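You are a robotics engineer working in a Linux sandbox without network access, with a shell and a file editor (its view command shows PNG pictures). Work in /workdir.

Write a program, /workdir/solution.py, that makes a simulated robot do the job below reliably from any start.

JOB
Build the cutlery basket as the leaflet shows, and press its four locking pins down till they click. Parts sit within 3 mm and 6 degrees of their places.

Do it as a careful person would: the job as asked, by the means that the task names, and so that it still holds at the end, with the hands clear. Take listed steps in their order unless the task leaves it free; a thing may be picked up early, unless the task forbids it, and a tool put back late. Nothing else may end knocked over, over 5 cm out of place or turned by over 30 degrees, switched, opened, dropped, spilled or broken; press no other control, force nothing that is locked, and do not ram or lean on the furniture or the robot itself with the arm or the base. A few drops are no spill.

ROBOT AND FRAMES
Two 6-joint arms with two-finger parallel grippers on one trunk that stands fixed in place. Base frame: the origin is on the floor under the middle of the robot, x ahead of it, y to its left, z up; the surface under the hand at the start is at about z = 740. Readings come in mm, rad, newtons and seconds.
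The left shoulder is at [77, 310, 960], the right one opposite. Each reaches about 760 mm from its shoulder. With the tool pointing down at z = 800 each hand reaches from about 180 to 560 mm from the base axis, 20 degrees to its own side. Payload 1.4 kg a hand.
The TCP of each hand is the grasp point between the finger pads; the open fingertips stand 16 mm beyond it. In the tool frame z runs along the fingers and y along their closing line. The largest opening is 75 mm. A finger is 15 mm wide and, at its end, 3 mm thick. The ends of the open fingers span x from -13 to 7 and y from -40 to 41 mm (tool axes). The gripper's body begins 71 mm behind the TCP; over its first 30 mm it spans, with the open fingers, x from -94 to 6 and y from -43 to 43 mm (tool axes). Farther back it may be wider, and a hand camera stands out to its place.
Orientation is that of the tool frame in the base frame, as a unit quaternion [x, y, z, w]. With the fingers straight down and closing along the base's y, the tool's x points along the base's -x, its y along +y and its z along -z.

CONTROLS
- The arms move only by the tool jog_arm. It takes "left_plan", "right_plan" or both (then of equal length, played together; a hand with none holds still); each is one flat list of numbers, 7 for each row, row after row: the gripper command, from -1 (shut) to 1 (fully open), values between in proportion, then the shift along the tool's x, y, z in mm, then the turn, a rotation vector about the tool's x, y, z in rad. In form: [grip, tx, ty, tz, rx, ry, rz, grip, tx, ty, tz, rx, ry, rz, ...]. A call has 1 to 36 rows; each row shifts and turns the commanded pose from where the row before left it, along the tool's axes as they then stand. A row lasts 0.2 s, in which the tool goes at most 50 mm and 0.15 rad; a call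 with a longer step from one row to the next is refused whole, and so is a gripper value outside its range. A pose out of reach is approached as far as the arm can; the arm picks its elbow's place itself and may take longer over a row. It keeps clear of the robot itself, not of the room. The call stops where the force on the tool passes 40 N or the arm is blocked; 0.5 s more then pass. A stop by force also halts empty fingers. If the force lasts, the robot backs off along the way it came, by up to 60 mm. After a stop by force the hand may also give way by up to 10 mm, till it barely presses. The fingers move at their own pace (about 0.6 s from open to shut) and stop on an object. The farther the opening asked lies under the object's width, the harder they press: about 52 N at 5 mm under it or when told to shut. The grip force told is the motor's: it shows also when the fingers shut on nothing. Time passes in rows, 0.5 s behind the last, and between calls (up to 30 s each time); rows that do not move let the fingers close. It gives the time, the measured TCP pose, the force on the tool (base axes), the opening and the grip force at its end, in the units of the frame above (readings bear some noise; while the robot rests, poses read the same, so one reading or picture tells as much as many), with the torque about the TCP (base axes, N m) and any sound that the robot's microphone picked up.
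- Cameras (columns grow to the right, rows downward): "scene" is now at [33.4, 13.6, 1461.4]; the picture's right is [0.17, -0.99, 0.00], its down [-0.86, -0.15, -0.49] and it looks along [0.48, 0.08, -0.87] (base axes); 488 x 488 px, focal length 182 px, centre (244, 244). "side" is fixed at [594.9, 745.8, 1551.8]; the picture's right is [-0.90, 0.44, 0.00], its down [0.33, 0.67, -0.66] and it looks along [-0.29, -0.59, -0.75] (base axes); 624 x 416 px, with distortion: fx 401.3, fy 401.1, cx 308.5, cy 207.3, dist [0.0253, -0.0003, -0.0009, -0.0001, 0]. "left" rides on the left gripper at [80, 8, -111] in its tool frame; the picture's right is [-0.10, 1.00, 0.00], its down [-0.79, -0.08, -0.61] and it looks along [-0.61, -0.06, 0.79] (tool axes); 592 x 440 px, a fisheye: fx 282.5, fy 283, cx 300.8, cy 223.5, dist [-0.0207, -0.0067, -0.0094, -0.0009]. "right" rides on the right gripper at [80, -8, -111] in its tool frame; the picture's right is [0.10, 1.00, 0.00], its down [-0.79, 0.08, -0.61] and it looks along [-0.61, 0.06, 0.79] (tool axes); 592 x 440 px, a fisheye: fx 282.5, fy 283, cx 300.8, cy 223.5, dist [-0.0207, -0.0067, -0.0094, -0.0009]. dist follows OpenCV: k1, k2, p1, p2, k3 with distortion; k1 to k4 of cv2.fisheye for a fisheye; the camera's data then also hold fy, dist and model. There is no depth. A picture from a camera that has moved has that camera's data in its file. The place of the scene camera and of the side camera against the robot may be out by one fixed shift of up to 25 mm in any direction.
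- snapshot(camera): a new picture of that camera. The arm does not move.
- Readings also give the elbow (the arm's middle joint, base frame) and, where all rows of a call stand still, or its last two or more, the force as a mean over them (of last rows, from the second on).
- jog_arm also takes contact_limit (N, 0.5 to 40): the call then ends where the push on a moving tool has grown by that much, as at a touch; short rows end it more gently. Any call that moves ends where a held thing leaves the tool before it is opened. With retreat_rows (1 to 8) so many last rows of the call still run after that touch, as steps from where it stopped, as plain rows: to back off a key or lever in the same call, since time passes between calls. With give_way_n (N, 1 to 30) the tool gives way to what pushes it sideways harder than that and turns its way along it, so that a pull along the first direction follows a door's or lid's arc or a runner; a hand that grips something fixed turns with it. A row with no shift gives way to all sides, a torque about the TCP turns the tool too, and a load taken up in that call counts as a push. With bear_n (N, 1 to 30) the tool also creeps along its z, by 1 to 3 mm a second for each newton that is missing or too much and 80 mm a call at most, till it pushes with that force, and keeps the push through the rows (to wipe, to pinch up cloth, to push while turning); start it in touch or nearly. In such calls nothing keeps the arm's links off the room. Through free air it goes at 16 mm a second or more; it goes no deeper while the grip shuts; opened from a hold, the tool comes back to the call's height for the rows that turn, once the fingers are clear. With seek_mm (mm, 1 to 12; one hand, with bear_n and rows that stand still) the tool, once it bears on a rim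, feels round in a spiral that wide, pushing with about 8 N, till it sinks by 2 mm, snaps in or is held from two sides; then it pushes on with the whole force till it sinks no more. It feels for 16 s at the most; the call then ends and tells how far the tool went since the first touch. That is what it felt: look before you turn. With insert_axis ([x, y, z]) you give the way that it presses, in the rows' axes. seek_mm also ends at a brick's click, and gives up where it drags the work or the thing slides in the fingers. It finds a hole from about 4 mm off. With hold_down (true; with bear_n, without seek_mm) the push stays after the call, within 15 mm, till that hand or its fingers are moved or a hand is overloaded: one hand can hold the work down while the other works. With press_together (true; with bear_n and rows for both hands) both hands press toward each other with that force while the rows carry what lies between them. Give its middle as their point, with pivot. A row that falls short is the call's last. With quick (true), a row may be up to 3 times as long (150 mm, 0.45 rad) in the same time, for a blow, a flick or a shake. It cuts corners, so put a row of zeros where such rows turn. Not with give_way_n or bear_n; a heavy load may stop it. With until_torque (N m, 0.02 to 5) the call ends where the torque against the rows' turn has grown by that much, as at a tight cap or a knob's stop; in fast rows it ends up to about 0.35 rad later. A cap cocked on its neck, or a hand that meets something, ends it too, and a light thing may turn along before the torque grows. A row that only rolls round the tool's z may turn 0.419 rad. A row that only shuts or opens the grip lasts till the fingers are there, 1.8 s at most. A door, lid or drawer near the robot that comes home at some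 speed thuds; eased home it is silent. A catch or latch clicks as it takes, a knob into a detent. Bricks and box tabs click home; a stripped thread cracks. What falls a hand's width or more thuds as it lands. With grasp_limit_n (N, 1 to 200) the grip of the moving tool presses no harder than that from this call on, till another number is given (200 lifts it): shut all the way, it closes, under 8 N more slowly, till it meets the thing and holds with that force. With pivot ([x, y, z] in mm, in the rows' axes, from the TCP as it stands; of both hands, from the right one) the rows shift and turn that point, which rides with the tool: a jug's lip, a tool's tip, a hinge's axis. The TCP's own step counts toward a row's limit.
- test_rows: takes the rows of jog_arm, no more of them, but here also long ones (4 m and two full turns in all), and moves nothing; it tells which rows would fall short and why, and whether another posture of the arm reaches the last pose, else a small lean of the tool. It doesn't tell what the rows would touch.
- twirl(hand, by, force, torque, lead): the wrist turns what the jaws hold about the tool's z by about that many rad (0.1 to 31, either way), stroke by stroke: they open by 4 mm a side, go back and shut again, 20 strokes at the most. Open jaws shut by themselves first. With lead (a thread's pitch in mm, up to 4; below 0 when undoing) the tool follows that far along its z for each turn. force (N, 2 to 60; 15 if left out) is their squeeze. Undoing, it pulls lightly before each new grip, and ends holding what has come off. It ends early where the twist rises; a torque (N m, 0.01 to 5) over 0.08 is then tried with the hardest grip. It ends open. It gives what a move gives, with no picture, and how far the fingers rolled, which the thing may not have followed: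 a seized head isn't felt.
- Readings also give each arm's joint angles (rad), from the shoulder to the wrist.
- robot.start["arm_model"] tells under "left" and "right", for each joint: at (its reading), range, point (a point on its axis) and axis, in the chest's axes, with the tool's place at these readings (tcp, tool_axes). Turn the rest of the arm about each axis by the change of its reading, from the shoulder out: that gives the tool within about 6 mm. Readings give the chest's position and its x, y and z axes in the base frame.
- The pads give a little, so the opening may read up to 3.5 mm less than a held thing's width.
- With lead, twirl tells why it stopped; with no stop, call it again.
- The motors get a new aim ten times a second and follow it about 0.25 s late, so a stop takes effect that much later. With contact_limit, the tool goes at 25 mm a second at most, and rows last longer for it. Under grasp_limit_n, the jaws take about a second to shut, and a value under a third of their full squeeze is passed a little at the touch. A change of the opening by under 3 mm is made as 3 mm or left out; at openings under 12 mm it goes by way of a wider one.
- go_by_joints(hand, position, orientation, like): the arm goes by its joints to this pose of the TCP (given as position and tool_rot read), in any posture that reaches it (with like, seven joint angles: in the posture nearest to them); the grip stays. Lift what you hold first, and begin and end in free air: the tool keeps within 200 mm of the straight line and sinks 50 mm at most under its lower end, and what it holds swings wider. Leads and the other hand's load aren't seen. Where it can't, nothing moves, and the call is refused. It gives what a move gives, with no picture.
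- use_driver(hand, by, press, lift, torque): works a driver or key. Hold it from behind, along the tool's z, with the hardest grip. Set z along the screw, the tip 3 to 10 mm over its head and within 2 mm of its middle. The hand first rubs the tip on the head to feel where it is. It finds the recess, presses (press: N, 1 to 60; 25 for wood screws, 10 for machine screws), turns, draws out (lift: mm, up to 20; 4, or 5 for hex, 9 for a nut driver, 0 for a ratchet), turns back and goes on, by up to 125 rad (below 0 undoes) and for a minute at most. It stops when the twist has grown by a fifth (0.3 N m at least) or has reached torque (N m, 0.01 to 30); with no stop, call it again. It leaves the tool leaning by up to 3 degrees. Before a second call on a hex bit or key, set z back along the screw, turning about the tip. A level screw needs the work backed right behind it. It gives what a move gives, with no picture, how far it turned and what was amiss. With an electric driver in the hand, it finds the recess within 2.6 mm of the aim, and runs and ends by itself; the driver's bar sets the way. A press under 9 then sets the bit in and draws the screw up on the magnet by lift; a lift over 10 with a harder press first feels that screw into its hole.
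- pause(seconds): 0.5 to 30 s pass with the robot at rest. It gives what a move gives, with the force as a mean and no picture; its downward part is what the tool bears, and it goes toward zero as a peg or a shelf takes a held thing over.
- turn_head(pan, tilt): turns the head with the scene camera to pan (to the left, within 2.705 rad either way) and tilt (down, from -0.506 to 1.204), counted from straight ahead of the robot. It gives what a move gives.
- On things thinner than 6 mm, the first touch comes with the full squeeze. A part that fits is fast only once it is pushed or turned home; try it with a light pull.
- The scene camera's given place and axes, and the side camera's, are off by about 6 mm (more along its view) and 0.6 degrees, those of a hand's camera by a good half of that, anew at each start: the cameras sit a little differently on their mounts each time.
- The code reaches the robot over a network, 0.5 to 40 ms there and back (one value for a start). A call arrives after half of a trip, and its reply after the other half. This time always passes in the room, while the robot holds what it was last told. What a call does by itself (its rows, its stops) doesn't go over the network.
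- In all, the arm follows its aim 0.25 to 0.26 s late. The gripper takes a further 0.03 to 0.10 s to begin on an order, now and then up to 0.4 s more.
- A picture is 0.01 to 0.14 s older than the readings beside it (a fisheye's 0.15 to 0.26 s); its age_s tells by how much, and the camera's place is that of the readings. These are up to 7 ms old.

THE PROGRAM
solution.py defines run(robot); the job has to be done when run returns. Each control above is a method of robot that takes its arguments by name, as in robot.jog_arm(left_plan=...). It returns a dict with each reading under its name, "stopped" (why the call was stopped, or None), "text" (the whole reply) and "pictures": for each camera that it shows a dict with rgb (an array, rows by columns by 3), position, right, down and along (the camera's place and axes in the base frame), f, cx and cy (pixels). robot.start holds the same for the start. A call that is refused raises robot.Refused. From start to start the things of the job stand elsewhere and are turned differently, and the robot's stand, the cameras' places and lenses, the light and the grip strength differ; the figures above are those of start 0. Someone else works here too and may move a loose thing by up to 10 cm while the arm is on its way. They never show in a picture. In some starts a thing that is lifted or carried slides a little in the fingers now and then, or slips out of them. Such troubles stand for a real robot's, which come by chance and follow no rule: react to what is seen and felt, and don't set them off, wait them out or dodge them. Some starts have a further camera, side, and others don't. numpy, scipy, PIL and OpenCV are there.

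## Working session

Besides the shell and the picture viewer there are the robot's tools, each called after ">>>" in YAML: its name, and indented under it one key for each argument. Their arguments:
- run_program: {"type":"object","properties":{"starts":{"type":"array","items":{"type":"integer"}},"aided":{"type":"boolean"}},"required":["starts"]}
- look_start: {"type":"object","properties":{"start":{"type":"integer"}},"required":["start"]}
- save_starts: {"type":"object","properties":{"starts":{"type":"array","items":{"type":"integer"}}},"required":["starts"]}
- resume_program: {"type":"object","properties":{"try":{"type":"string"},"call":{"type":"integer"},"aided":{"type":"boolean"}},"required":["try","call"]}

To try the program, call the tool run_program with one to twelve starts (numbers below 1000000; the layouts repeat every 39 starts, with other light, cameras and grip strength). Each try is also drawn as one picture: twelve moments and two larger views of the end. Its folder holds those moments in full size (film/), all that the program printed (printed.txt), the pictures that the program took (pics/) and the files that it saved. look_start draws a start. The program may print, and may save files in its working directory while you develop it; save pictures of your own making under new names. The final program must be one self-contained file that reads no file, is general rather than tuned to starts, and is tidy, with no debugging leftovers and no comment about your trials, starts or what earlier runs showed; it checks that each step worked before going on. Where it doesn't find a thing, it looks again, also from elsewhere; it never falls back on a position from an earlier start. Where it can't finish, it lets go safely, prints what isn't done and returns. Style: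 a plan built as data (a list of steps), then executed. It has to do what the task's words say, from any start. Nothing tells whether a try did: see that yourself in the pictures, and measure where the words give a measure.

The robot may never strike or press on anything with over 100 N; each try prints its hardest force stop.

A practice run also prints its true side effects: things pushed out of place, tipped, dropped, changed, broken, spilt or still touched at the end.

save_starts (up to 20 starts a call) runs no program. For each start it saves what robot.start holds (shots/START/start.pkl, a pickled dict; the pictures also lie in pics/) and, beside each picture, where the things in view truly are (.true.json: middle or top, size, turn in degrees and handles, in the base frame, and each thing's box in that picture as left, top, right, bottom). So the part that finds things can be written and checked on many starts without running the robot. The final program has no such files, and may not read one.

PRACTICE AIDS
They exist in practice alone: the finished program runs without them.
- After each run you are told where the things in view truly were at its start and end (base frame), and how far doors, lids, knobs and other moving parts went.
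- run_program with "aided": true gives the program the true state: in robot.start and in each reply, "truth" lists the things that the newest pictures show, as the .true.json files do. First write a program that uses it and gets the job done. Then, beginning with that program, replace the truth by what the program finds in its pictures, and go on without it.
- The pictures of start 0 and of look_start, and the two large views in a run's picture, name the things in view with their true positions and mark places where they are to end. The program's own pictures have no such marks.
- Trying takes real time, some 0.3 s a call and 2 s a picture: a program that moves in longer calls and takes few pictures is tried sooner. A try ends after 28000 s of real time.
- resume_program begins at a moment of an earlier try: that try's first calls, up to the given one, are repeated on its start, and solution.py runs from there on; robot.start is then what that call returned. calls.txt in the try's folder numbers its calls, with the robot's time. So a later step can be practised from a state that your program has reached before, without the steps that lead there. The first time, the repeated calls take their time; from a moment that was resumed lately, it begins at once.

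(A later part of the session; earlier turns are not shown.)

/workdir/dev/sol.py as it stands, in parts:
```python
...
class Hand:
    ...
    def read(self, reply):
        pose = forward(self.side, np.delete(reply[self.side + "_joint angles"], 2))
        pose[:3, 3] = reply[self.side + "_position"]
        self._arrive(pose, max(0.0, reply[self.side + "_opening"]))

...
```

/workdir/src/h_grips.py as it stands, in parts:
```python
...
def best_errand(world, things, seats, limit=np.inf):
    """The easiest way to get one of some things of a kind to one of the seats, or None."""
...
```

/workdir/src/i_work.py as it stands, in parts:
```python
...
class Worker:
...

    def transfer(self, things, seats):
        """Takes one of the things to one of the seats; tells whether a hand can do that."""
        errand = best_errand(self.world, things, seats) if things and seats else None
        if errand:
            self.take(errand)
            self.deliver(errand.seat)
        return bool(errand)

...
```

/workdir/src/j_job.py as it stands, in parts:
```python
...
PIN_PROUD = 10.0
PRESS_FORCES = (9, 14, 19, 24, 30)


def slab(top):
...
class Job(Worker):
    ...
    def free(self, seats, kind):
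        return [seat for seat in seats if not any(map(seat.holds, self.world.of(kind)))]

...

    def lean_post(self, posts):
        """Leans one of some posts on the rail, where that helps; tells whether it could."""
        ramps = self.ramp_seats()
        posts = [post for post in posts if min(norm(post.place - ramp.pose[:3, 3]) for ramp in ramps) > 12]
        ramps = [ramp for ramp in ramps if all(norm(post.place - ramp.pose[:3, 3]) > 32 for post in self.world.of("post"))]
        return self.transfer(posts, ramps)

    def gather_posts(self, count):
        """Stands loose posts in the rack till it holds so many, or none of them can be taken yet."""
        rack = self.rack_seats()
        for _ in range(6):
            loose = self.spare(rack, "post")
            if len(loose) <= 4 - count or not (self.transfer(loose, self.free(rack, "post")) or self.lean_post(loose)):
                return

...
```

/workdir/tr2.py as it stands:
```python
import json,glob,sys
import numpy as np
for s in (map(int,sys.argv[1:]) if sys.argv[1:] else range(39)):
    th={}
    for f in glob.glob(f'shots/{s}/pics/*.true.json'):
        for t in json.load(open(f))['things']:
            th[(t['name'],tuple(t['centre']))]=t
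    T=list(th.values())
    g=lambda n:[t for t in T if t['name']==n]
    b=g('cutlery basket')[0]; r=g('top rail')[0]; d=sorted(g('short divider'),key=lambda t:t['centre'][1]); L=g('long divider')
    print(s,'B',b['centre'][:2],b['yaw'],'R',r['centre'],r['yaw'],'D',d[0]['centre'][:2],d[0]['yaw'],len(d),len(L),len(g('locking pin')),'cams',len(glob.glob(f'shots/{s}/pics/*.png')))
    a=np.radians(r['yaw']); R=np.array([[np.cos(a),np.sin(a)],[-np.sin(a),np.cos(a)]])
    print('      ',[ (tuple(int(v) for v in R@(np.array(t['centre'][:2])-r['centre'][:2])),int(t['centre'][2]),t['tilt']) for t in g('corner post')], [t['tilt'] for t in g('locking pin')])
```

```bash
cd /workdir; cat src/e_find.py src/b_models.py
```

```text
# ---------------------------------------------------------------- finding things

CELL = 4.0
FIELD = np.stack(np.meshgrid(np.arange(60, 900, CELL), np.arange(-740, 700, CELL), [0.0], indexing="ij"), -1)[:, :, 0]


def coloured(view, colour):
    """1 where a picture has the colour, -1 where it hasn't, 0 where it can't tell."""
    top = view.rgb.max(-1)
    if colour == WHITE:
        share = (view.rgb.min(-1) > 0.62 * top) & (top > 0.6 * np.percentile(top[view.free > 0], 97))
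    else:
        share = tint(view.rgb, colour) > {BLUE: 0.33, YELLOW: 0.38, RED: 0.45}[colour] * top + 5
    return (2 * cv2.morphologyEx(share.astype(np.float32), cv2.MORPH_CLOSE, np.ones((3, 3))) - 1) * view.free


def footprint(view, colour, heights):
    """A map of the table: where a picture shows the colour at all of these heights."""
    image = coloured(view, colour)
    return np.min([view.sample(image, view.pixels(FIELD + (TABLE + z) * Z)) for z in heights], 0)


def best_places(chart, template, yaws, most=3):
    """Where a template (a function of x and y) fits a map best."""
    span = np.arange(-48, 49) * CELL
    u, v = np.meshgrid(span, span, indexing="ij")
    scores = []
    for yaw in yaws:
        kernel = template(u * np.cos(yaw) + v * np.sin(yaw), v * np.cos(yaw) - u * np.sin(yaw)).astype(np.float32)
        kernel /= 2 * np.where(kernel > 0, kernel[kernel > 0].sum(), -kernel[kernel < 0].sum())
        scores.append(cv2.filter2D(chart.astype(np.float32), -1, kernel, borderType=cv2.BORDER_CONSTANT))
    scores, places = np.array(scores), []
    for _ in range(most):
        k, i, j = np.unravel_index(scores.argmax(), scores.shape)
        places.append((scores[k, i, j], at(*FIELD[i, j, :2], TABLE, yaws[k])))
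        scores[:, norm(FIELD - FIELD[i, j]) < 40] = -1
    return places


def band(half, inner, outer):
    """A template: an oblong's border of some width, with nothing just outside or inside of it."""
    def template(x, y):
        depth = np.minimum(half[0] - abs(x), half[1] - abs(y))
        return np.select([depth < -outer, depth < 0, depth < inner, depth < inner + outer], [0, -1, 1, -1])
    return template


def basket_guesses(view):
    chart, template = footprint(view, BLUE, (6, 35, 66)), band(BASKET_HALF, 110, 24)
    return [place for yaw in (0, 90) for place in best_places(chart, template, (yaw + np.arange(-45, 45, 3)) * DEG, 1)]


def rail_guesses(view):
    chart = footprint(view, BLUE, (TRAY_FLOOR + RAIL_HIGH - 3,))
    places = best_places(chart, band(BASKET_HALF + 1, RAIL_BAR + 2, 14), np.arange(-90, 90, 2) * DEG, 2)
    return [(score, moved(pose, TRAY_FLOOR * Z)) for score, pose in places]


def divider_guesses(view):
    """The two yellow dividers stand side by side; the guess is for the one next to the tray's middle."""
    def template(x, y):
        off = np.minimum(abs(y), abs(y - CLIP_ROWS[0] + CLIP_ROWS[1]))
        return np.select([(off < 5) & (abs(x) < 130), (off < 35) & (abs(x) < 160) & ((off > 10) | (abs(x) > 138))], [1, -1])
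    places = best_places(footprint(view, YELLOW, (30, 52, 74)), template, np.arange(-40, 40, 2) * DEG, 1)
    return [(score, moved(pose, TRAY_FLOOR * Z)) for score, pose in places]


def leaflet_guesses(view):
    """The sheet is brighter than what lies round it."""
    shape, light = SHAPES["leaflet"], np.log(view.rgb.min(-1) + 20)
    places = combos(np.arange(450, 850, 7), np.arange(-350, 250, 14), np.arange(-6, 7, 3) * DEG)
    poses = frame(rot(places[:, 2:] * Z) @ rot(LEAFLET_LEAN * Y), np.insert(places[:, :2], 2, TABLE + 7.5, axis=1))
    edges = shape.edges[::2]
    inside, outside = (view.pixels(apply(poses, edges[:, :3] + way * edges[:, 9:12])) for way in (-5, 6))
    seen = view.sample(view.free, inside) * view.sample(view.free, outside)
    scores = (seen * np.clip(view.sample(light, inside) - view.sample(light, outside), -0.3, 0.3)).sum(1) / (0.3 * len(edges))
    return [(scores.max(), poses[scores.argmax()])]


GUESSES = {"basket": basket_guesses, "rail": rail_guesses, "long divider": divider_guesses, "leaflet": leaflet_guesses}
FOUND = 0.95


def discover(world, views, thing):
    """Puts a thing where the pictures show it best, and tells whether they do."""
    sigmas = doubts(16, 0.2, 0.0005, 0.05) if thing.kind != "leaflet" else np.array([14, 20, 8, 0.03, 0.02, 0.03])
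    guesses = []
    for view in views:
        view.hand.recall(view)
        guesses += [(score, pose, view) for score, pose in GUESSES[thing.kind](view)]
    trials = []
    for score, pose, view in sorted(guesses, key=lambda guess: -guess[0])[:5]:
        view.hand.recall(view)
        world.put(thing, pose, sigmas)
        fit = world.match_thing(view, thing, least=1)
        trials.append((score + fit.support * fit.points / (fit.points + 15), pose, view))
    merit, pose, view = max(trials, key=lambda trial: trial[0])
    world.put(thing, pose, sigmas)
    if merit > FOUND:
        world.see(view, [thing])
    return merit


def fit_alone(views, shape, pose, sigmas, others, rounds=2):
    """Fits a shape to several pictures whose places are known."""
    for shrink in np.geomspace(1, 0.5, rounds):
        cov = np.diag((shrink * sigmas) ** 2)
        for view in views:
            fit = view.fit(shape, pose, cov + EDGE_DOUBT * 9, others)
            if fit.points >= 12 and fit.support > 0.3:
                soften = np.linalg.inv(np.eye(6) + 9 * fit.weight @ EDGE_DOUBT)
                cov = np.linalg.solve(np.eye(6) + cov @ soften @ fit.weight, cov)
                pose = nudged(pose, cov @ soften @ fit.pull)
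    return pose


def post_outlines(count=40):
    """A post's outline from 0 to 90 degrees off its axis: places and tangents, the eye lying toward its x and z."""
    shape, outlines = SHAPES["post"], []
    for angle in np.linspace(0, np.pi / 2, 10):
        eye = 300 * rot(angle * Y) @ Z
        rows = shape.outline(eye)
        rows = rows[~Solids([(shape, np.eye(4))]).hide(eye, rows[:, :3] + 0.4 * rows[:, 6:9] + eye / 200, -0.1)]
        rows = rows[np.argsort(np.arctan2(rows[:, :3] @ np.cross(Y, eye) / 300, rows[:, 1]))]
        lengths = np.cumsum(norm(np.cross(rows[:, 3:6], unit(eye))))
        outlines.append(rows[np.searchsorted(lengths, (np.arange(count) + 0.5) / count * lengths[-1]), :6])
    return np.array(outlines, np.float32)


POST_OUTLINES = post_outlines()


class Clues:
    """The edges in a picture that no known thing accounts for, and its plain grey parts."""

    def __init__(self, view, known, others):
        self.view, self.eye = view, view.pose[:3, 3]
        unexplained = np.ones(view.free.shape, np.uint8)
        for shape, pose in known:
            for pixel, normal in zip(*view.outline(shape, pose, others, view.free)[:2]):
                ends = np.rint(pixel + np.outer((-4, 4), normal[::-1] * [1, -1])).astype(int)
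                cv2.line(unexplained, *map(tuple, ends.tolist()), 0, 3)
        logs = np.log(cv2.GaussianBlur(view.rgb, (0, 0), 0.5) + 20)
        dx, dy = (cv2.Sobel(logs, cv2.CV_32F, *order, scale=0.125) for order in ((1, 0), (0, 1)))
        xx, xy, yy = dot(dx, dx), dot(dx, dy), dot(dy, dy)
        size = np.sqrt(xx + yy) + 1e-6
        across = np.arctan2(2 * xy, xx - yy) / 2
        pixels, across = np.dstack(np.indices(size.shape)[::-1]), np.dstack([np.cos(across), np.sin(across)])
        beside = {step: view.sample(size, pixels + step * across) for step in (-2.5, -1, 1, 2.5)}
        edge = np.clip((size - (beside[-2.5] + beside[2.5]) / 2 - 0.007) / 0.018, 0, 1)
        edge *= (size >= np.maximum(beside[-1], beside[1])) * view.free * unexplained
        self.field = 2.4 * cv2.GaussianBlur(np.dstack([(xx - yy) / size ** 2 * edge, 2 * xy / size ** 2 * edge, edge]), (0, 0), 1.0)
        self.grey = np.clip((0.36 - np.ptp(view.rgb, axis=-1) / (view.rgb.max(-1) + 20)) / 0.1, 0, 1) * view.free
        self.seen = cv2.erode(view.free, np.ones((21, 21)))
        self.busy = cv2.blur(edge * cv2.dilate(self.grey, np.ones((5, 5))), (31, 31)) * self.seen

    def support(self, centres, axes):
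        """How much of a post's outline shows, for each of many poses."""
        sight = unit(self.eye - centres)
        cos = dot(axes, sight)
        axes = axes * np.where(cos < 0, -1, 1)[..., None]
        side = unit(np.cross(axes, sight))
        pixel = self.view.pixels(centres)
        slopes = np.stack([self.view.pixels(centres + way) - pixel for way in np.eye(3)], -2)
        steps = (np.stack([np.cross(side, axes), side, axes], -2) @ slopes).astype(np.float32)
        outline = POST_OUTLINES[np.rint(np.arccos(np.minimum(abs(cos), 1)) / (10 * DEG)).astype(int)]
        pixel = pixel[..., None, :].astype(np.float32)
        field, run = self.view.sample(self.field, pixel + outline[..., :3] @ steps), outline[..., 3:] @ steps
        x, y = run[..., 0], run[..., 1]
        aligned = (field[..., 0] * (y * y - x * x) - field[..., 1] * 2 * x * y) / (x * x + y * y + 1e-9)
        inside = self.view.sample(self.grey, pixel + combos((0,), (-6, 6), (-18, 0, 18)) @ steps)
        parts = np.maximum(2.5 * aligned - 1.5 * field[..., 2], 0).reshape(x.shape[:-1] + (8, -1)).mean(-1)
        return (np.sqrt(parts).mean(-1) * inside.mean(-1)) ** 2

    def guesses(self, low, high, others, most=14):
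        """Posts that would explain the picture, taking one end to rest on the table."""
        spots = combos(np.arange(low[0], high[0], 2.5), np.arange(low[1], high[1], 2.5), [TABLE + 26])
        spots = spots[self.view.sample(self.busy, self.view.pixels(spots)) > 0.025]
        spots = spots[~others.hide(self.eye, spots)]
        axes = np.array([rot(yaw * Z) @ rot(tilt * Y) @ Z for tilt in np.arange(0, 91, 13) * DEG
                         for yaw in np.linspace(0, 2 * np.pi, 1 + int(30 * np.sin(tilt)), endpoint=False)])
        scores = np.vstack([np.zeros((0, len(axes)))] + [self.support(spots[i:i + 200, None], axes) for i in range(0, len(spots), 200)])
        axes = axes[scores.argmax(1)]
        best = peaks(scores.max(1), spots, axes, most)
        return spots[best], axes[best]


def peaks(scores, centres, axes, most):
    """The best of some posts, none of which overlap."""
    scores, chosen = scores.copy(), []
    while len(chosen) < most and scores.max(initial=0) > 0.05:
        chosen.append(scores.argmax())
        way = centres - centres[chosen[-1]]
        scores[(norm(way) < 24) & (norm(np.cross(way, axes[chosen[-1]])) < 11)] = 0
    return np.array(chosen, int)


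def post_guesses(views, low, high, known, most=12):
    """Poses at which several pictures agree on a post."""
    others = Solids(known)
    clues = [Clues(view, known, others) for view in views]
    centres, axes, sights = [], [], []
    for each in clues:
        spots, ways = each.guesses(low, high, others)
        sight = (each.eye - spots) / (each.eye - spots)[:, 2:]
        centres.append(spots + sight * (TABLE + rest_height(ways) - spots[:, 2])[:, None])
        axes.append(ways)
        sights.append(sight)
    centres, axes, sights = map(np.vstack, (centres, axes, sights))
    seen = np.array([each.view.sample(each.seen, each.view.pixels(centres)) * ~others.hide(each.eye, centres) for each in clues])
    dice, rows = np.random.default_rng(0), np.arange(len(centres))
    for spread in np.geomspace(1, 0.15, 8):
        shake = spread * dice.normal(size=(8, 70)) * (np.arange(70) > 0)
        tried_axes = unit(axes[:, None] + 0.12 * shake[:3].T)
        tried = centres[:, None] + 1.2 * shake[3:6].T + 4 * shake[6][:, None] * axes[:, None] + 9 * shake[7][:, None] * sights[:, None]
        scores = sum(each.support(tried, tried_axes) * sees[:, None] for each, sees in zip(clues, seen)) / (seen.sum(0)[:, None] + 0.7)
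        above = tried[..., 2] - TABLE - rest_height(tried_axes)
        scores *= (above > -4) & (above < 25)
        centres, axes = tried[rows, scores.argmax(1)], tried_axes[rows, scores.argmax(1)]
    scores = scores.max(1) * (others.distance(centres) > 7)
    return [(scores[i], along(axes[i], centres[i])) for i in peaks(scores, centres, axes, most)]


def rest_height(axes):
    """How high a post's middle is over what its lowest point rests on."""
    sin, cos = norm(axes[..., :2]), abs(axes[..., 2])
    return np.maximum(POST_LONG / 2 * cos + (SPIGOT_RADIUS - 1.5) * sin, SHOULDER_AT * cos + POST_RADIUS * sin)


def try_post(views, guess, others):
    """Fits a post to the nearest pictures; gives how well they bear it out, from 0 to 1, and its pose."""
    near = sorted((view for view in views if view.sample(view.free, view.pixels(guess[:3, 3])) > 0.5),
                  key=lambda view: norm(view.pose[:3, 3] - guess[:3, 3]))[:5]
    pose = fit_alone(near, SHAPES["post"], guess, np.array([1.5, 1.5, 3, 0.08, 0.08, 1e-3]), others)
    fits = [view.fit(SHAPES["post"], pose, 4 * EDGE_DOUBT, others) for view in near]
    return sum(fit.points * fit.support for fit in fits) / (40 + sum(fit.points for fit in fits)), pose


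def find_posts(views, low, high, known):
    """The loose posts in a part of the table, each with a score, the likeliest first."""
    found, kept = [], []
    for hint, guess in post_guesses(views, low, high, known):
        score, pose = try_post(views, guess, Solids(known))
        found.append((hint + score, pose))
    for score, pose in sorted(found, key=lambda pair: -pair[0]):
        if Solids([(SHAPES["post"], other) for _, other in kept]).distance(apply(pose, np.outer((-22, 0, 22), Z))).min() > 5:
            kept.append((score, pose))
    return kept


# ---------------------------------------------------------------- the things' shapes

BLUE, YELLOW, RED, WHITE, GREY, STEEL, DARK = range(7)

BASKET_HALF, BASKET_HIGH, FLOOR = np.array([140.0, 105.0]), 70.0, 4.0
WALL, RIBBED_WALL = 6.0, 12.0
CORNERS = combos((-126, 126), (-91, 91))
LONG_SLOTS, SHORT_SLOTS = (-33.2, 33.2), (-67.25, 0.0, 67.25)
DIVIDER_HIGH, DIVIDER_THICK = 76.0, 4.0
RAIL_HIGH, RAIL_BAR = 14.0, 15.5
POST_LONG, POST_RADIUS, SPIGOT_RADIUS, BORE_RADIUS = 71.0, 11.4, 7.5, 4.0
SPIGOT = 12.5
SHOULDER_AT = POST_LONG / 2 - SPIGOT
PIN_LONG, PIN_RADIUS, HEAD_RADIUS, HEAD_HIGH = 98.0, 3.5, 11.8, 15.5
TRAY_HALF, TRAY_FLOOR, TRAY_RIM = np.array([170.4, 135.5]), 4.0, 11.0
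RACK_HALF, RACK_HOLES = 93.7, (-75.0, -25.0, 25.0, 75.0)
POST_RACK_Y, POST_RACK_HIGH, PIN_RACK_Y, PIN_RACK_HIGH = 27.5, 21.0, -27.0, 44.0
CLIP_ROWS = (-90.0, -45.0, 0.0, 45.0, 90.0)
LEAFLET_WIDE, LEAFLET_HIGH, LEAFLET_LEAN = 420.0, 297.0, 30 * DEG


class Shape:
    """Boxes and upright cylinders that fill a thing, and points on its edges.

    An edge point holds its place, its tangent, the normals of the two faces that meet
    there, its colour, and whether it also shows where it is no outline (the first face
    is then the brighter one)."""

    def __init__(self, colour):
        self.colour = colour
        self.solids = np.zeros((0, 8))
        self.edges = np.zeros((0, 14))
        self.barrels = []

    def solid(self, low, high, round_=False, colour=None):
        low, high = np.minimum(low, high), np.maximum(low, high)
        row = [*(low + high) / 2, *(high - low) / 2, round_, self.colour if colour is None else colour]
        self.solids = np.vstack([self.solids, row])

    def _add(self, places, tangents, first, second, colour, crease):
        columns = np.broadcast_arrays(places, tangents, first, second)
        tags = np.tile([self.colour if colour is None else colour, crease], (len(places), 1))
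        self.edges = np.vstack([self.edges, np.hstack([*columns, tags])])

    def line(self, a, b, first, second, step=5.0, colour=None, crease=False):
        a, b = np.array(a, float), np.array(b, float)
        count = max(1, round(norm(b - a) / step))
        shares = (np.arange(count) + 0.5)[:, None] / count
        self._add(a + shares * (b - a), unit(b - a), first, second, colour, crease)

    def ring(self, centre, radius, first=Z, hole=False, count=16, colour=None, crease=False):
        angles = np.arange(count) * 2 * np.pi / count
        out = np.stack([np.cos(angles), np.sin(angles), 0 * angles], -1)
        self._add(centre + radius * out, np.cross(Z, out), first, -out if hole else out, colour, crease)

    def oblong(self, centre, half, first=Z, hole=False, cut=(5, 5), **look):
        for sign, (out, run, k) in itertools.product((-1, 1), ((X, Y, 0), (Y, X, 1))):
            middle, reach = centre + sign * half[k] * out, (half[1 - k] - cut[k]) * run
            self.line(middle - reach, middle + reach, first, out * (-sign if hole else sign), **look)

    def barrel(self, low, high, radius, xy=(0, 0), colour=None, step=4.0, fill=True):
        colour = self.colour if colour is None else colour
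        count = max(1, round((high - low - 2) / step))
        heights = low + 1 + (np.arange(count) + 0.5) / count * (high - low - 2)
        self.barrels += [(*xy, z, radius, colour) for z in heights]
        if fill:
            self.solid((xy[0] - radius, xy[1] - radius, low), (xy[0] + radius, xy[1] + radius, high), True, colour)

    def balls(self):
        """Balls (x, y, z, radius) that roughly fill the shape."""
        balls = []
        for row in self.solids:
            radius = row[3:6].min()
            spans = [np.linspace(-half, half, 1 + int(np.ceil(half / 11))) for half in row[3:6] - radius]
            balls += [(*place, radius) for place in row[:3] + combos(*spans)]
        return np.array(balls)

    def outline(self, eye):
        """The edge points that show from a place, each with the way out of its face."""
        place, tangent, first, second = (self.edges[:, i:i + 3] for i in (0, 3, 6, 9))
        sight = unit(eye - place)
        a, b = dot(first, sight), dot(second, sight)
        crease = self.edges[:, 13] > 0
        shows = np.where(crease, a > 0.12, (a * b < 0) | ((np.minimum(a, b) < 0.03) & (np.maximum(a, b) > 0)))
        out = np.where((a > b)[:, None] | crease[:, None], second, first)
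        rows = np.hstack([place, tangent, out, self.edges[:, 12:13], (crease & (b > 0))[:, None]])[shows]
        if self.barrels:
            barrels = np.array(self.barrels)
            away = (eye - barrels[:, :3]) * [1, 1, 0]
            cos = np.minimum(barrels[:, 3] / (norm(away) + 1e-9), 1)[:, None]
            for sign in (-1, 1):
                out = cos * unit(away) + sign * np.sqrt(1 - cos ** 2) * np.cross(Z, unit(away))
                sides = np.hstack([barrels[:, :3] + barrels[:, 3:4] * out, Z + 0 * out, out, barrels[:, 4:], 0 * cos])
                rows = np.vstack([rows, sides[cos[:, 0] < 0.9]])
        return rows


def frame_shape(high, wall):
    """What basket and rail share: four walls, and corner blocks with a hole in each."""
    shape = Shape(BLUE)
    x, y = BASKET_HALF
    for sign in (-1, 1):
        shape.solid((-112, sign * (y - wall), 0), (112, sign * y, high))
        shape.solid((sign * (x - wall), -77, 0), (sign * x, 77, high))
    shape.oblong(high * Z, BASKET_HALF, crease=True)
    shape.oblong(high * Z, BASKET_HALF - wall, hole=True, cut=(30 - wall, 30 - wall), crease=True)
    for corner in CORNERS:
        sx, sy = np.sign(corner)
        shape.solid((*corner - 14, 0), (*corner + 14, high))
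        shape.ring((*corner, high), 7.45, hole=True, crease=True)
        shape.line((sx * 112, sy * 81, high), (sx * 112, sy * (y - wall - 1), high), Z, -sx * X, 4, crease=True)
        shape.line((sx * 116, sy * 77, high), (sx * (x - wall - 1), sy * 77, high), Z, -sy * Y, 4, crease=True)
    return shape


def basket_shape():
    shape = frame_shape(BASKET_HIGH, WALL)
    shape.solid((*-BASKET_HALF, 0), (*BASKET_HALF, FLOOR))
    shape.oblong(0.7 * Z, BASKET_HALF - 0.5, -Z, step=10)
    for corner in CORNERS:
        shape.barrel(0, BASKET_HIGH, 5, np.sign(corner) * (BASKET_HALF - 5), step=6, fill=False)
    return shape


def divider_shape(length, colour, notches):
    shape = Shape(colour)
    half, thick = length / 2, DIVIDER_THICK / 2
    shape.solid((-half, -thick, 0), (half, thick, DIVIDER_HIGH))
    ends = [-half, *(x + side * 5 for x in notches for side in (-1, 1)), half]
    for sign in (-1, 1):
        for a, b in zip(ends[::2], ends[1::2]):
            shape.line((a + 2, sign * thick, DIVIDER_HIGH), (b - 2, sign * thick, DIVIDER_HIGH), Z, sign * Y, 6)
        shape.line((-half + 4, sign * thick, 0), (half - 4, sign * thick, 0), -Z, sign * Y, 10)
        for end in (-1, 1):
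            shape.line((end * half, sign * thick, 4), (end * half, sign * thick, DIVIDER_HIGH - 2), end * X, sign * Y, 4)
        shape.line((sign * half, -1.2, DIVIDER_HIGH), (sign * half, 1.2, DIVIDER_HIGH), Z, sign * X, 0.6)
    return shape


def post_shape():
    """The origin is at the middle."""
    shape = Shape(GREY)
    end = POST_LONG / 2
    shape.barrel(-SHOULDER_AT, SHOULDER_AT, POST_RADIUS, step=3)
    shape.solid((-SPIGOT_RADIUS, -SPIGOT_RADIUS, 1 - end), (SPIGOT_RADIUS, SPIGOT_RADIUS, end - 1), True)
    for sign in (-1, 1):
        shape.barrel(*sorted((sign * SHOULDER_AT, sign * (end - 2))), SPIGOT_RADIUS, step=2.5, fill=False)
        shape.ring(sign * SHOULDER_AT * Z, POST_RADIUS, sign * Z, count=20)
        shape.ring(sign * (end - 1) * Z, SPIGOT_RADIUS - 0.6, sign * Z)
        shape.ring(sign * end * Z, BORE_RADIUS, sign * Z, hole=True, count=12, crease=True)
    return shape


def pin_shape():
    """The origin is at the tip."""
    shape = Shape(RED)
    neck = PIN_LONG - HEAD_HIGH
    shape.barrel(2, neck, PIN_RADIUS, colour=STEEL, step=3)
    shape.barrel(neck, PIN_LONG - 2, HEAD_RADIUS, step=2.5)
    shape.ring(neck * Z, HEAD_RADIUS, -Z, count=28)
    shape.ring((PIN_LONG - 2) * Z, HEAD_RADIUS, count=28)
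    shape.ring(0.7 * Z, PIN_RADIUS - 0.7, -Z, count=12, colour=STEEL)
    return shape


def tray_shape(racks):
    shape = Shape(DARK)
    x, y = TRAY_HALF
    shape.solid((-x, -y, 0), (x, y, TRAY_FLOOR))
    for sign in (-1, 1):
        shape.solid((-x, sign * (y - 4), 0), (x, sign * y, TRAY_RIM))
        shape.solid((sign * (x - 4), -y, 0), (sign * x, y, TRAY_RIM))
    shape.oblong(TRAY_RIM * Z, TRAY_HALF, cut=(20, 20), step=12)
    for y, half, high, hole in racks:
        shape.solid((-RACK_HALF, y - half, 0), (RACK_HALF, y + half, high), colour=WHITE)
        shape.oblong(np.array([0, y, high]), (RACK_HALF, half), colour=WHITE, crease=True)
        for x in RACK_HOLES:
            shape.ring((x, y, high), hole, hole=True, count=12, colour=WHITE, crease=True)
    return shape


def leaflet_shape():
    """The origin is at the middle of the lower edge; z runs up the sheet, x into it."""
    shape = Shape(WHITE)
    half = LEAFLET_WIDE / 2
    shape.solid((0, -half, 0), (30, half, LEAFLET_HIGH))
    for z, out in ((0, -Z), (LEAFLET_HIGH, Z)):
        shape.line((0, -half, z), (0, half, z), -X, out, 8, crease=True)
    for sign in (-1, 1):
        shape.line((0, sign * half, 0), (0, sign * half, LEAFLET_HIGH), -X, sign * Y, 8, crease=True)
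    return shape


SHAPES = {
    "basket": basket_shape(),
    "rail": frame_shape(RAIL_HIGH, RAIL_BAR),
    "long divider": divider_shape(266, YELLOW, SHORT_SLOTS),
    "short divider": divider_shape(196, WHITE, ()),
    "post": post_shape(),
    "pin": pin_shape(),
    "rail tray": tray_shape([(POST_RACK_Y, 18.3, POST_RACK_HIGH, 8.4), (PIN_RACK_Y, 15.6, PIN_RACK_HIGH, 4.9)]),
    "divider tray": tray_shape([]),
    "leaflet": leaflet_shape(),
}

# The right hand's fingers in tool axes, y counting outward from the pad: the back's outline, and the pad's far edge.
FINGER_BACKS = {-1: [(6.4, 0, 14.2), (7.8, 2.1, 12), (7.7, 5.05, -4.7), (8, 6.7, -14.6), (7.5, 22.3, -51.4), (5.3, 23.95, -62)],
                1: [(5.8, 0, 15.3), (8.1, 1.2, 11.35), (8, 4.35, -6.2), (8.2, 5.85, -15), (8.2, 22.7, -55.5), (8, 22.9, -62.4)]}
FINGER_PADS = {-1: [(-17.3, 0.5, 4.4), (-37, 1.5, -20.5)], 1: [(-17.6, 0.4, 4.4), (-44, 1.3, -30)]}


def finger_lines(side, opening):
    for sign in (-1, 1):
        way = sign if side == "right" else -sign
        yield way, *(np.array(line[sign]) * [1, way, 1] + way * opening / 2 * Y for line in (FINGER_BACKS, FINGER_PADS))


def fingers_shape(side, opening):
    shape = Shape(DARK)
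    to_camera = unit(X - Z)
    for way, back, pad in finger_lines(side, opening):
        shape.line(back[0], back[1], to_camera, Z, 1.0, crease=True)
        for a, b in zip(back[1:], back[2:]):
            shape.line(a, b, to_camera, way * Y, 2.5, crease=True)
        if opening > 18:
            shape.line(*pad, to_camera, -way * Y, 3.0, crease=True)
    return shape


def rod_shape(radius, low, high):
    shape = Shape(DARK)
    shape.barrel(low, high, radius)
    return shape


def stand_shape():
    """The plate that carries both arms, their feet, and the head's mast with room to spare."""
    shape = Shape(DARK)
    shape.solid((-60, -450, 838), (195, 450, 896))
    for y in (-300, 300):
        shape.barrel(896, 1000, 50, (SHOULDER[0], y))
    shape.barrel(896, 1600, 75, (-35, 0))
    return shape


# A finger in slices along the tool's z: the slice's place, its far edge and its thickness.
FINGER_SLICES = ((13.8, -14, 3.6), (4, -19.5, 4.4), (-7, -26, 5.6), (-19, -35, 9), (-34, -47, 15.5), (-50, -62, 22), (-60, -74, 22))
STAND, UPPER_ARM_ROD, FOREARM_ROD, WRIST_MOTOR = stand_shape(), rod_shape(42, 0, 300), rod_shape(52, -40, 260), rod_shape(38, -30, 98)


def gripper_shape(side, opening):
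    shape = Shape(DARK)
    for (z, far, thick), way in itertools.product(FINGER_SLICES, (-1, 1)):
        shape.solid((far, way * opening / 2, min(z + 7, 16)), (8, way * (opening / 2 + thick), z - 7))
    shape.solid((-94, -48, -101), (8, 48, -64))
    shape.barrel(-280, -101, 33, (-TCP_OFFSET, 0))
    y = 9 if side == "left" else -9
    shape.solid((-20, y - 9, -138), (75, y + 9, -118))
    shape.solid((70, y - 15, -140), (107, y + 15, -103))
    return shape


def gripper_balls(side, opening):
    """Balls that cover the fingers closely and the rest with some room to spare."""
    fingers = [(x, way * (opening + thick) / 2, z, thick / 2 + 0.4) for z, far, thick in FINGER_SLICES for way in (-1, 1)
               for x in np.linspace(far + thick / 2, 7.5 - thick / 2, 4)]
    camera = 9 if side == "left" else -9
    body = [(x, y, -80, 14) for x, y in combos(np.linspace(-86, -2, 5), np.linspace(-36, 36, 4))]
    body += [(x, y, -98, 22) for x, y in combos((-76, -12), (-26, 0, 26))]
    body += [(-TCP_OFFSET, 0, z, 42) for z in (-120, -170)] + [(x, camera, -128, 20) for x in (10, 35, 60)]
    return np.array(fingers + body + [(88, camera, -121, 28)])
```

```bash
cd /workdir; cat dev/t18.py; cat dev/build.sh; python3 tr2.py 4 5 9 14 20 22 23 25 26 29 30 34 37 2>&1 | cut -c1-260 | head -70
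```

```text
from ds import *
from fake import *
def phi(g): return round(np.degrees(np.arccos(abs(g[2,2]))))
for s in (map(int,sys.argv[1:]) if sys.argv[1:] else range(39)):
    J=true_job2(s); out=[]; t0=time.time(); w=J.world
    if s in S2:
        V,T,tp=views2(s); C=J.rail.pose@inverse([P for k,P in T if k=='rail'][0]); w.of('leaflet')[0].own_pose=C@[P for k,P in T if k=='leaflet'][0]
    def take(e): J.errand=e; out.append(f"{e.thing.kind[:2]}{getattr(e.thing,'tilt','')}{'R' if e.thing.kind=='post' and not e.seat.depth else ''}{e.arm.side[0] if e.thing.kind in('rail','basket') or e.arm.side=='left' and e.thing.kind in('post','pin') else ''}:{e.cost:.0f}")
    def deliver(seat): J.errand.thing.own_pose=seat.pose; J.errand.thing.tilt=''
    J.take=take; J.deliver=deliver
    try:
        for text,step,*a in PLAN[2:-6]: step(J,*a)
    except Trouble as e: out.append('FAIL '+str(e))
    print(s,*out,f'{time.time()-t0:.0f}s',flush=True)
#!/bin/bash
cd /workdir; cat src/[a-z]_*.py > dev/sol.py; cp dev/sol.py solution.py; for f in "$@"; do cat $f >> solution.py; done
4 B [386.0, 82.0] -175.0 R [441.0, -246.0, 751.0] 5.0 D [437.0, 369.0] -2.0 3 2 4 cams 4
       [((-74, 26), 784, 0), ((-60, 163), 751, 90), ((160, 174), 751, 90), ((129, 171), 751, 90)] [2, 2, 2, 2]
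5 B [358.0, 14.0] -171.0 R [335.0, -290.0, 751.0] 0.0 D [345.0, 322.0] 8.0 3 2 4 cams 4
       [((-75, 27), 784, 0), ((26, 166), 751, 90), ((-28, -77), 764, 114), ((156, 145), 775, 0)] [2, 2, 2, 2]
9 B [601.0, -28.0] -96.0 R [535.0, -340.0, 751.0] 0.0 D [523.0, 286.0] -3.0 3 2 4 cams 4
       [((-126, -25), 772, 121), ((-79, 79), 765, 116), ((-117, 96), 769, 90), ((201, 116), 766, 52)] [2, 2, 2, 2]
14 B [387.0, -67.0] 3.0 R [378.0, -395.0, 751.0] 6.0 D [369.0, 249.0] 2.0 3 2 4 cams 4
       [((-74, 26), 784, 0), ((2, 152), 751, 90), ((25, 27), 784, 0), ((203, 97), 763, 60)] [2, 2, 2, 2]
20 B [404.0, -81.0] -95.0 R [323.0, -386.0, 751.0] -2.0 D [353.0, 267.0] 4.0 3 2 4 cams 4
       [((-75, 26), 784, 0), ((-25, 27), 784, 0), ((213, 6), 751, 90), ((182, 101), 775, 0)] [3, 2, 2, 2]
22 B [438.0, -66.0] 16.0 R [435.0, -390.0, 751.0] 0.0 D [424.0, 284.0] 1.0 3 2 4 cams 4
       [((-75, 27), 784, 0), ((-25, 27), 784, 0), ((2, 171), 751, 90), ((81, 171), 751, 90)] [2, 2, 2, 2]
23 B [510.0, -54.0] -76.0 R [540.0, -401.0, 751.0] 3.0 D [561.0, 267.0] 1.0 3 2 4 cams 4
       [((-74, 26), 784, 0), ((-24, 26), 784, 0), ((131, 147), 775, 0), ((129, 21), 769, 90)] [2, 2, 2, 2]
25 B [464.0, -55.0] 18.0 R [473.0, -402.0, 751.0] 4.0 D [469.0, 258.0] -1.0 3 2 4 cams 4
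       [((-74, 27), 784, 0), ((-24, 26), 784, 0), ((99, 170), 751, 90), ((-19, 169), 751, 90)] [2, 2, 2, 2]
26 B [536.0, 44.0] -89.0 R [535.0, -290.0, 751.0] 0.0 D [547.0, 359.0] -7.0 3 2 4 cams 4
       [((-75, 27), 784, 0), ((-25, 27), 784, 0), ((40, 165), 768, 48), ((-10, 144), 775, 0)] [2, 2, 2, 2]
29 B [391.0, 108.0] 173.0 R [321.0, -292.0, 751.0] 0.0 D [359.0, 389.0] -1.0 3 2 4 cams 4
       [((-75, 27), 784, 0), ((101, 173), 751, 90), ((136, 133), 786, 0), ((207, 17), 751, 90)] [2, 2, 2, 2]
30 B [530.0, 90.0] -84.0 R [497.0, -236.0, 751.0] 2.0 D [488.0, 424.0] 5.0 3 2 4 cams 4
       [((-75, 26), 784, 0), ((-65, 170), 751, 90), ((84, 160), 776, 41), ((74, 26), 784, 0)] [2, 2, 2, 2]
34 B [491.0, -58.0] -93.0 R [493.0, -379.0, 751.0] 1.0 D [482.0, 256.0] -5.0 3 2 4 cams 4
       [((-74, 26), 784, 0), ((-126, 118), 755, 90), ((25, 27), 784, 0), ((204, 74), 759, 67)] [2, 2, 2, 2]
37 B [498.0, -62.0] -82.0 R [485.0, -390.0, 751.0] 0.0 D [489.0, 259.0] -6.0 3 2 4 cams 4
       [((-75, 27), 784, 0), ((-92, 60), 759, 101), ((175, 142), 775, 0), ((71, 157), 751, 90)] [2, 2, 2, 2]
```

```bash
cd /workdir; python3 - <<'E'
import re
p='src/i_work.py'; s=open(p).read()
s=s.replace('''    def transfer(self, things, seats):
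        """Takes one of the things to one of the seats; tells whether a hand can do that."""
        errand = best_errand(self.world, things, seats) if things and seats else None''','''    def transfer(self, things, seats, limit=np.inf):
        """Takes one of the things to one of the seats; tells whether a hand can do that at a cost under the limit."""
        errand = best_errand(self.world, things, seats, limit) if things and seats else None''')
open(p,'w').write(s)
p='src/j_job.py'; s=open(p).read()
s=s.replace('''    def lean_post(self, posts):''','''    def lean_post(self, posts, limit=np.inf):''')
s=s.replace('''        return self.transfer(posts, ramps)''','''        return self.transfer(posts, ramps, limit)''')
s=s.replace('''            if len(loose) <= 4 - count or not (self.transfer(loose, self.free(rack, "post")) or self.lean_post(loose)):
                return''','''            if len(loose) <= 4 - count or not any(
                    self.transfer(loose, self.free(rack, "post"), limit) or self.lean_post(loose, 0.7 * limit) for limit in COST_LIMITS):
                return''')
s=s.replace('''PRESS_FORCES = (9, 14, 19, 24, 30)
''','''PRESS_FORCES = (9, 14, 19, 24, 30)
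COST_LIMITS = (14, 20, np.inf)
''')
open(p,'w').write(s)
E
dev/build.sh dev/log.py; cd dev; export OPENBLAS_NUM_THREADS=1; (timeout 550 python3 t18.py 4 5 9 14 20 22 23 > /tmp/a.txt 2>&1 &) ; timeout 550 python3 t18.py 25 26 29 30 34 37; sleep 20; cat /tmp/a.txt
```

```text
25 po90:9 po90R:9 po:6 bar:2 lo:2 lo:2 sh:3 sh:2 sh:2 po0:2 po0:3 po:2 po:3 rar:3 pi:2 pi:3 pi:2 pi:2 11s
26 po0:3 po48R:9 po:7 bal:2 lo:3 lo:2 sh:3 sh:2 sh:2 po0:3 po:5 po0:2 po:3 rar:4 pi:2 pi:5 pi:2 pi:3 9s
29 po0:2 po90R:9 po:5 po90R:10 po:6 bal:2 lo:2 lo:2 sh:2 sh:2 sh:2 po:2 pol:3 po:2 po0:3 rar:3 pi:2 pil:4 pi:2 pi:3 22s
30 po41R:10 po:6 po90R:13 po:6 bal:2 lo:2 lo:2 sh:2 sh:2 sh:2 po0:2 pol:4 po:2 po0:3 rar:3 pi:2 pil:4 pi:2 pi:3 19s
34 po67R:9 po:6 po90R:26 po:7 bar:2 lo:2 lo:2 sh:3 sh:2 sh:2 po0:2 po:3 po0:2 po:3 rar:3 pi:2 pi:3 pi:2 pi:2 17s
37 po0:3 po101:8 po90:23 bar:2 lo:2 lo:2 sh:3 sh:2 sh:2 po0:2 po:3 po:2 po:3 rar:3 pi:2 pi:3 pi:2 pi:2 13s
4 po90:9 po90:21 po90:9 lo:2 lo:1 sh:2 sh:2 sh:2 po:3 po0l:3 po:2 po:2 rar:3 pi:3 pil:4 pi:2 pi:2 22s
5 po0:2 po114:6 po90l:26 lo:2 lo:2 sh:2 sh:2 sh:2 po:2 po0l:3 po:2 po:2 rar:3 pi:2 pil:4 pi:2 pi:3 18s
9 po121:3 po116:7 po90:8 bar:2 lo:3 lo:2 sh:4 sh:2 sh:2 po:3 po:4 po:2 po52R:42 po:6 rar:3 pi:2 pi:4 pi:2 pi:2 14s
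14 po60R:12 po:6 po90:26 lo:3 lo:2 sh:3 sh:2 sh:2 po0:2 po:3 po:2 po0:2 rar:3 pi:2 pi:3 pi:2 pi:2 21s
20 po0:2 po90R:27 po:6 bar:2 lo:2 lo:2 sh:3 sh:2 sh:2 po:2 po:3 po0:3 po0:2 rar:3 pi:2 pi:3 pi:2 pi:2 16s
22 po90:10 po90R:9 po:6 bar:2 lo:2 lo:2 sh:2 sh:2 sh:2 po0:2 po0:3 po:2 po:3 rar:3 pi:2 pi:3 pi:2 pi:2 12s
23 po0:3 bar:2 lo:3 lo:2 sh:4 sh:2 sh:2 po0:3 po:4 po0:2 po90:7 rar:4 pi:2 pi:5 pi:2 pi:2 9s
```

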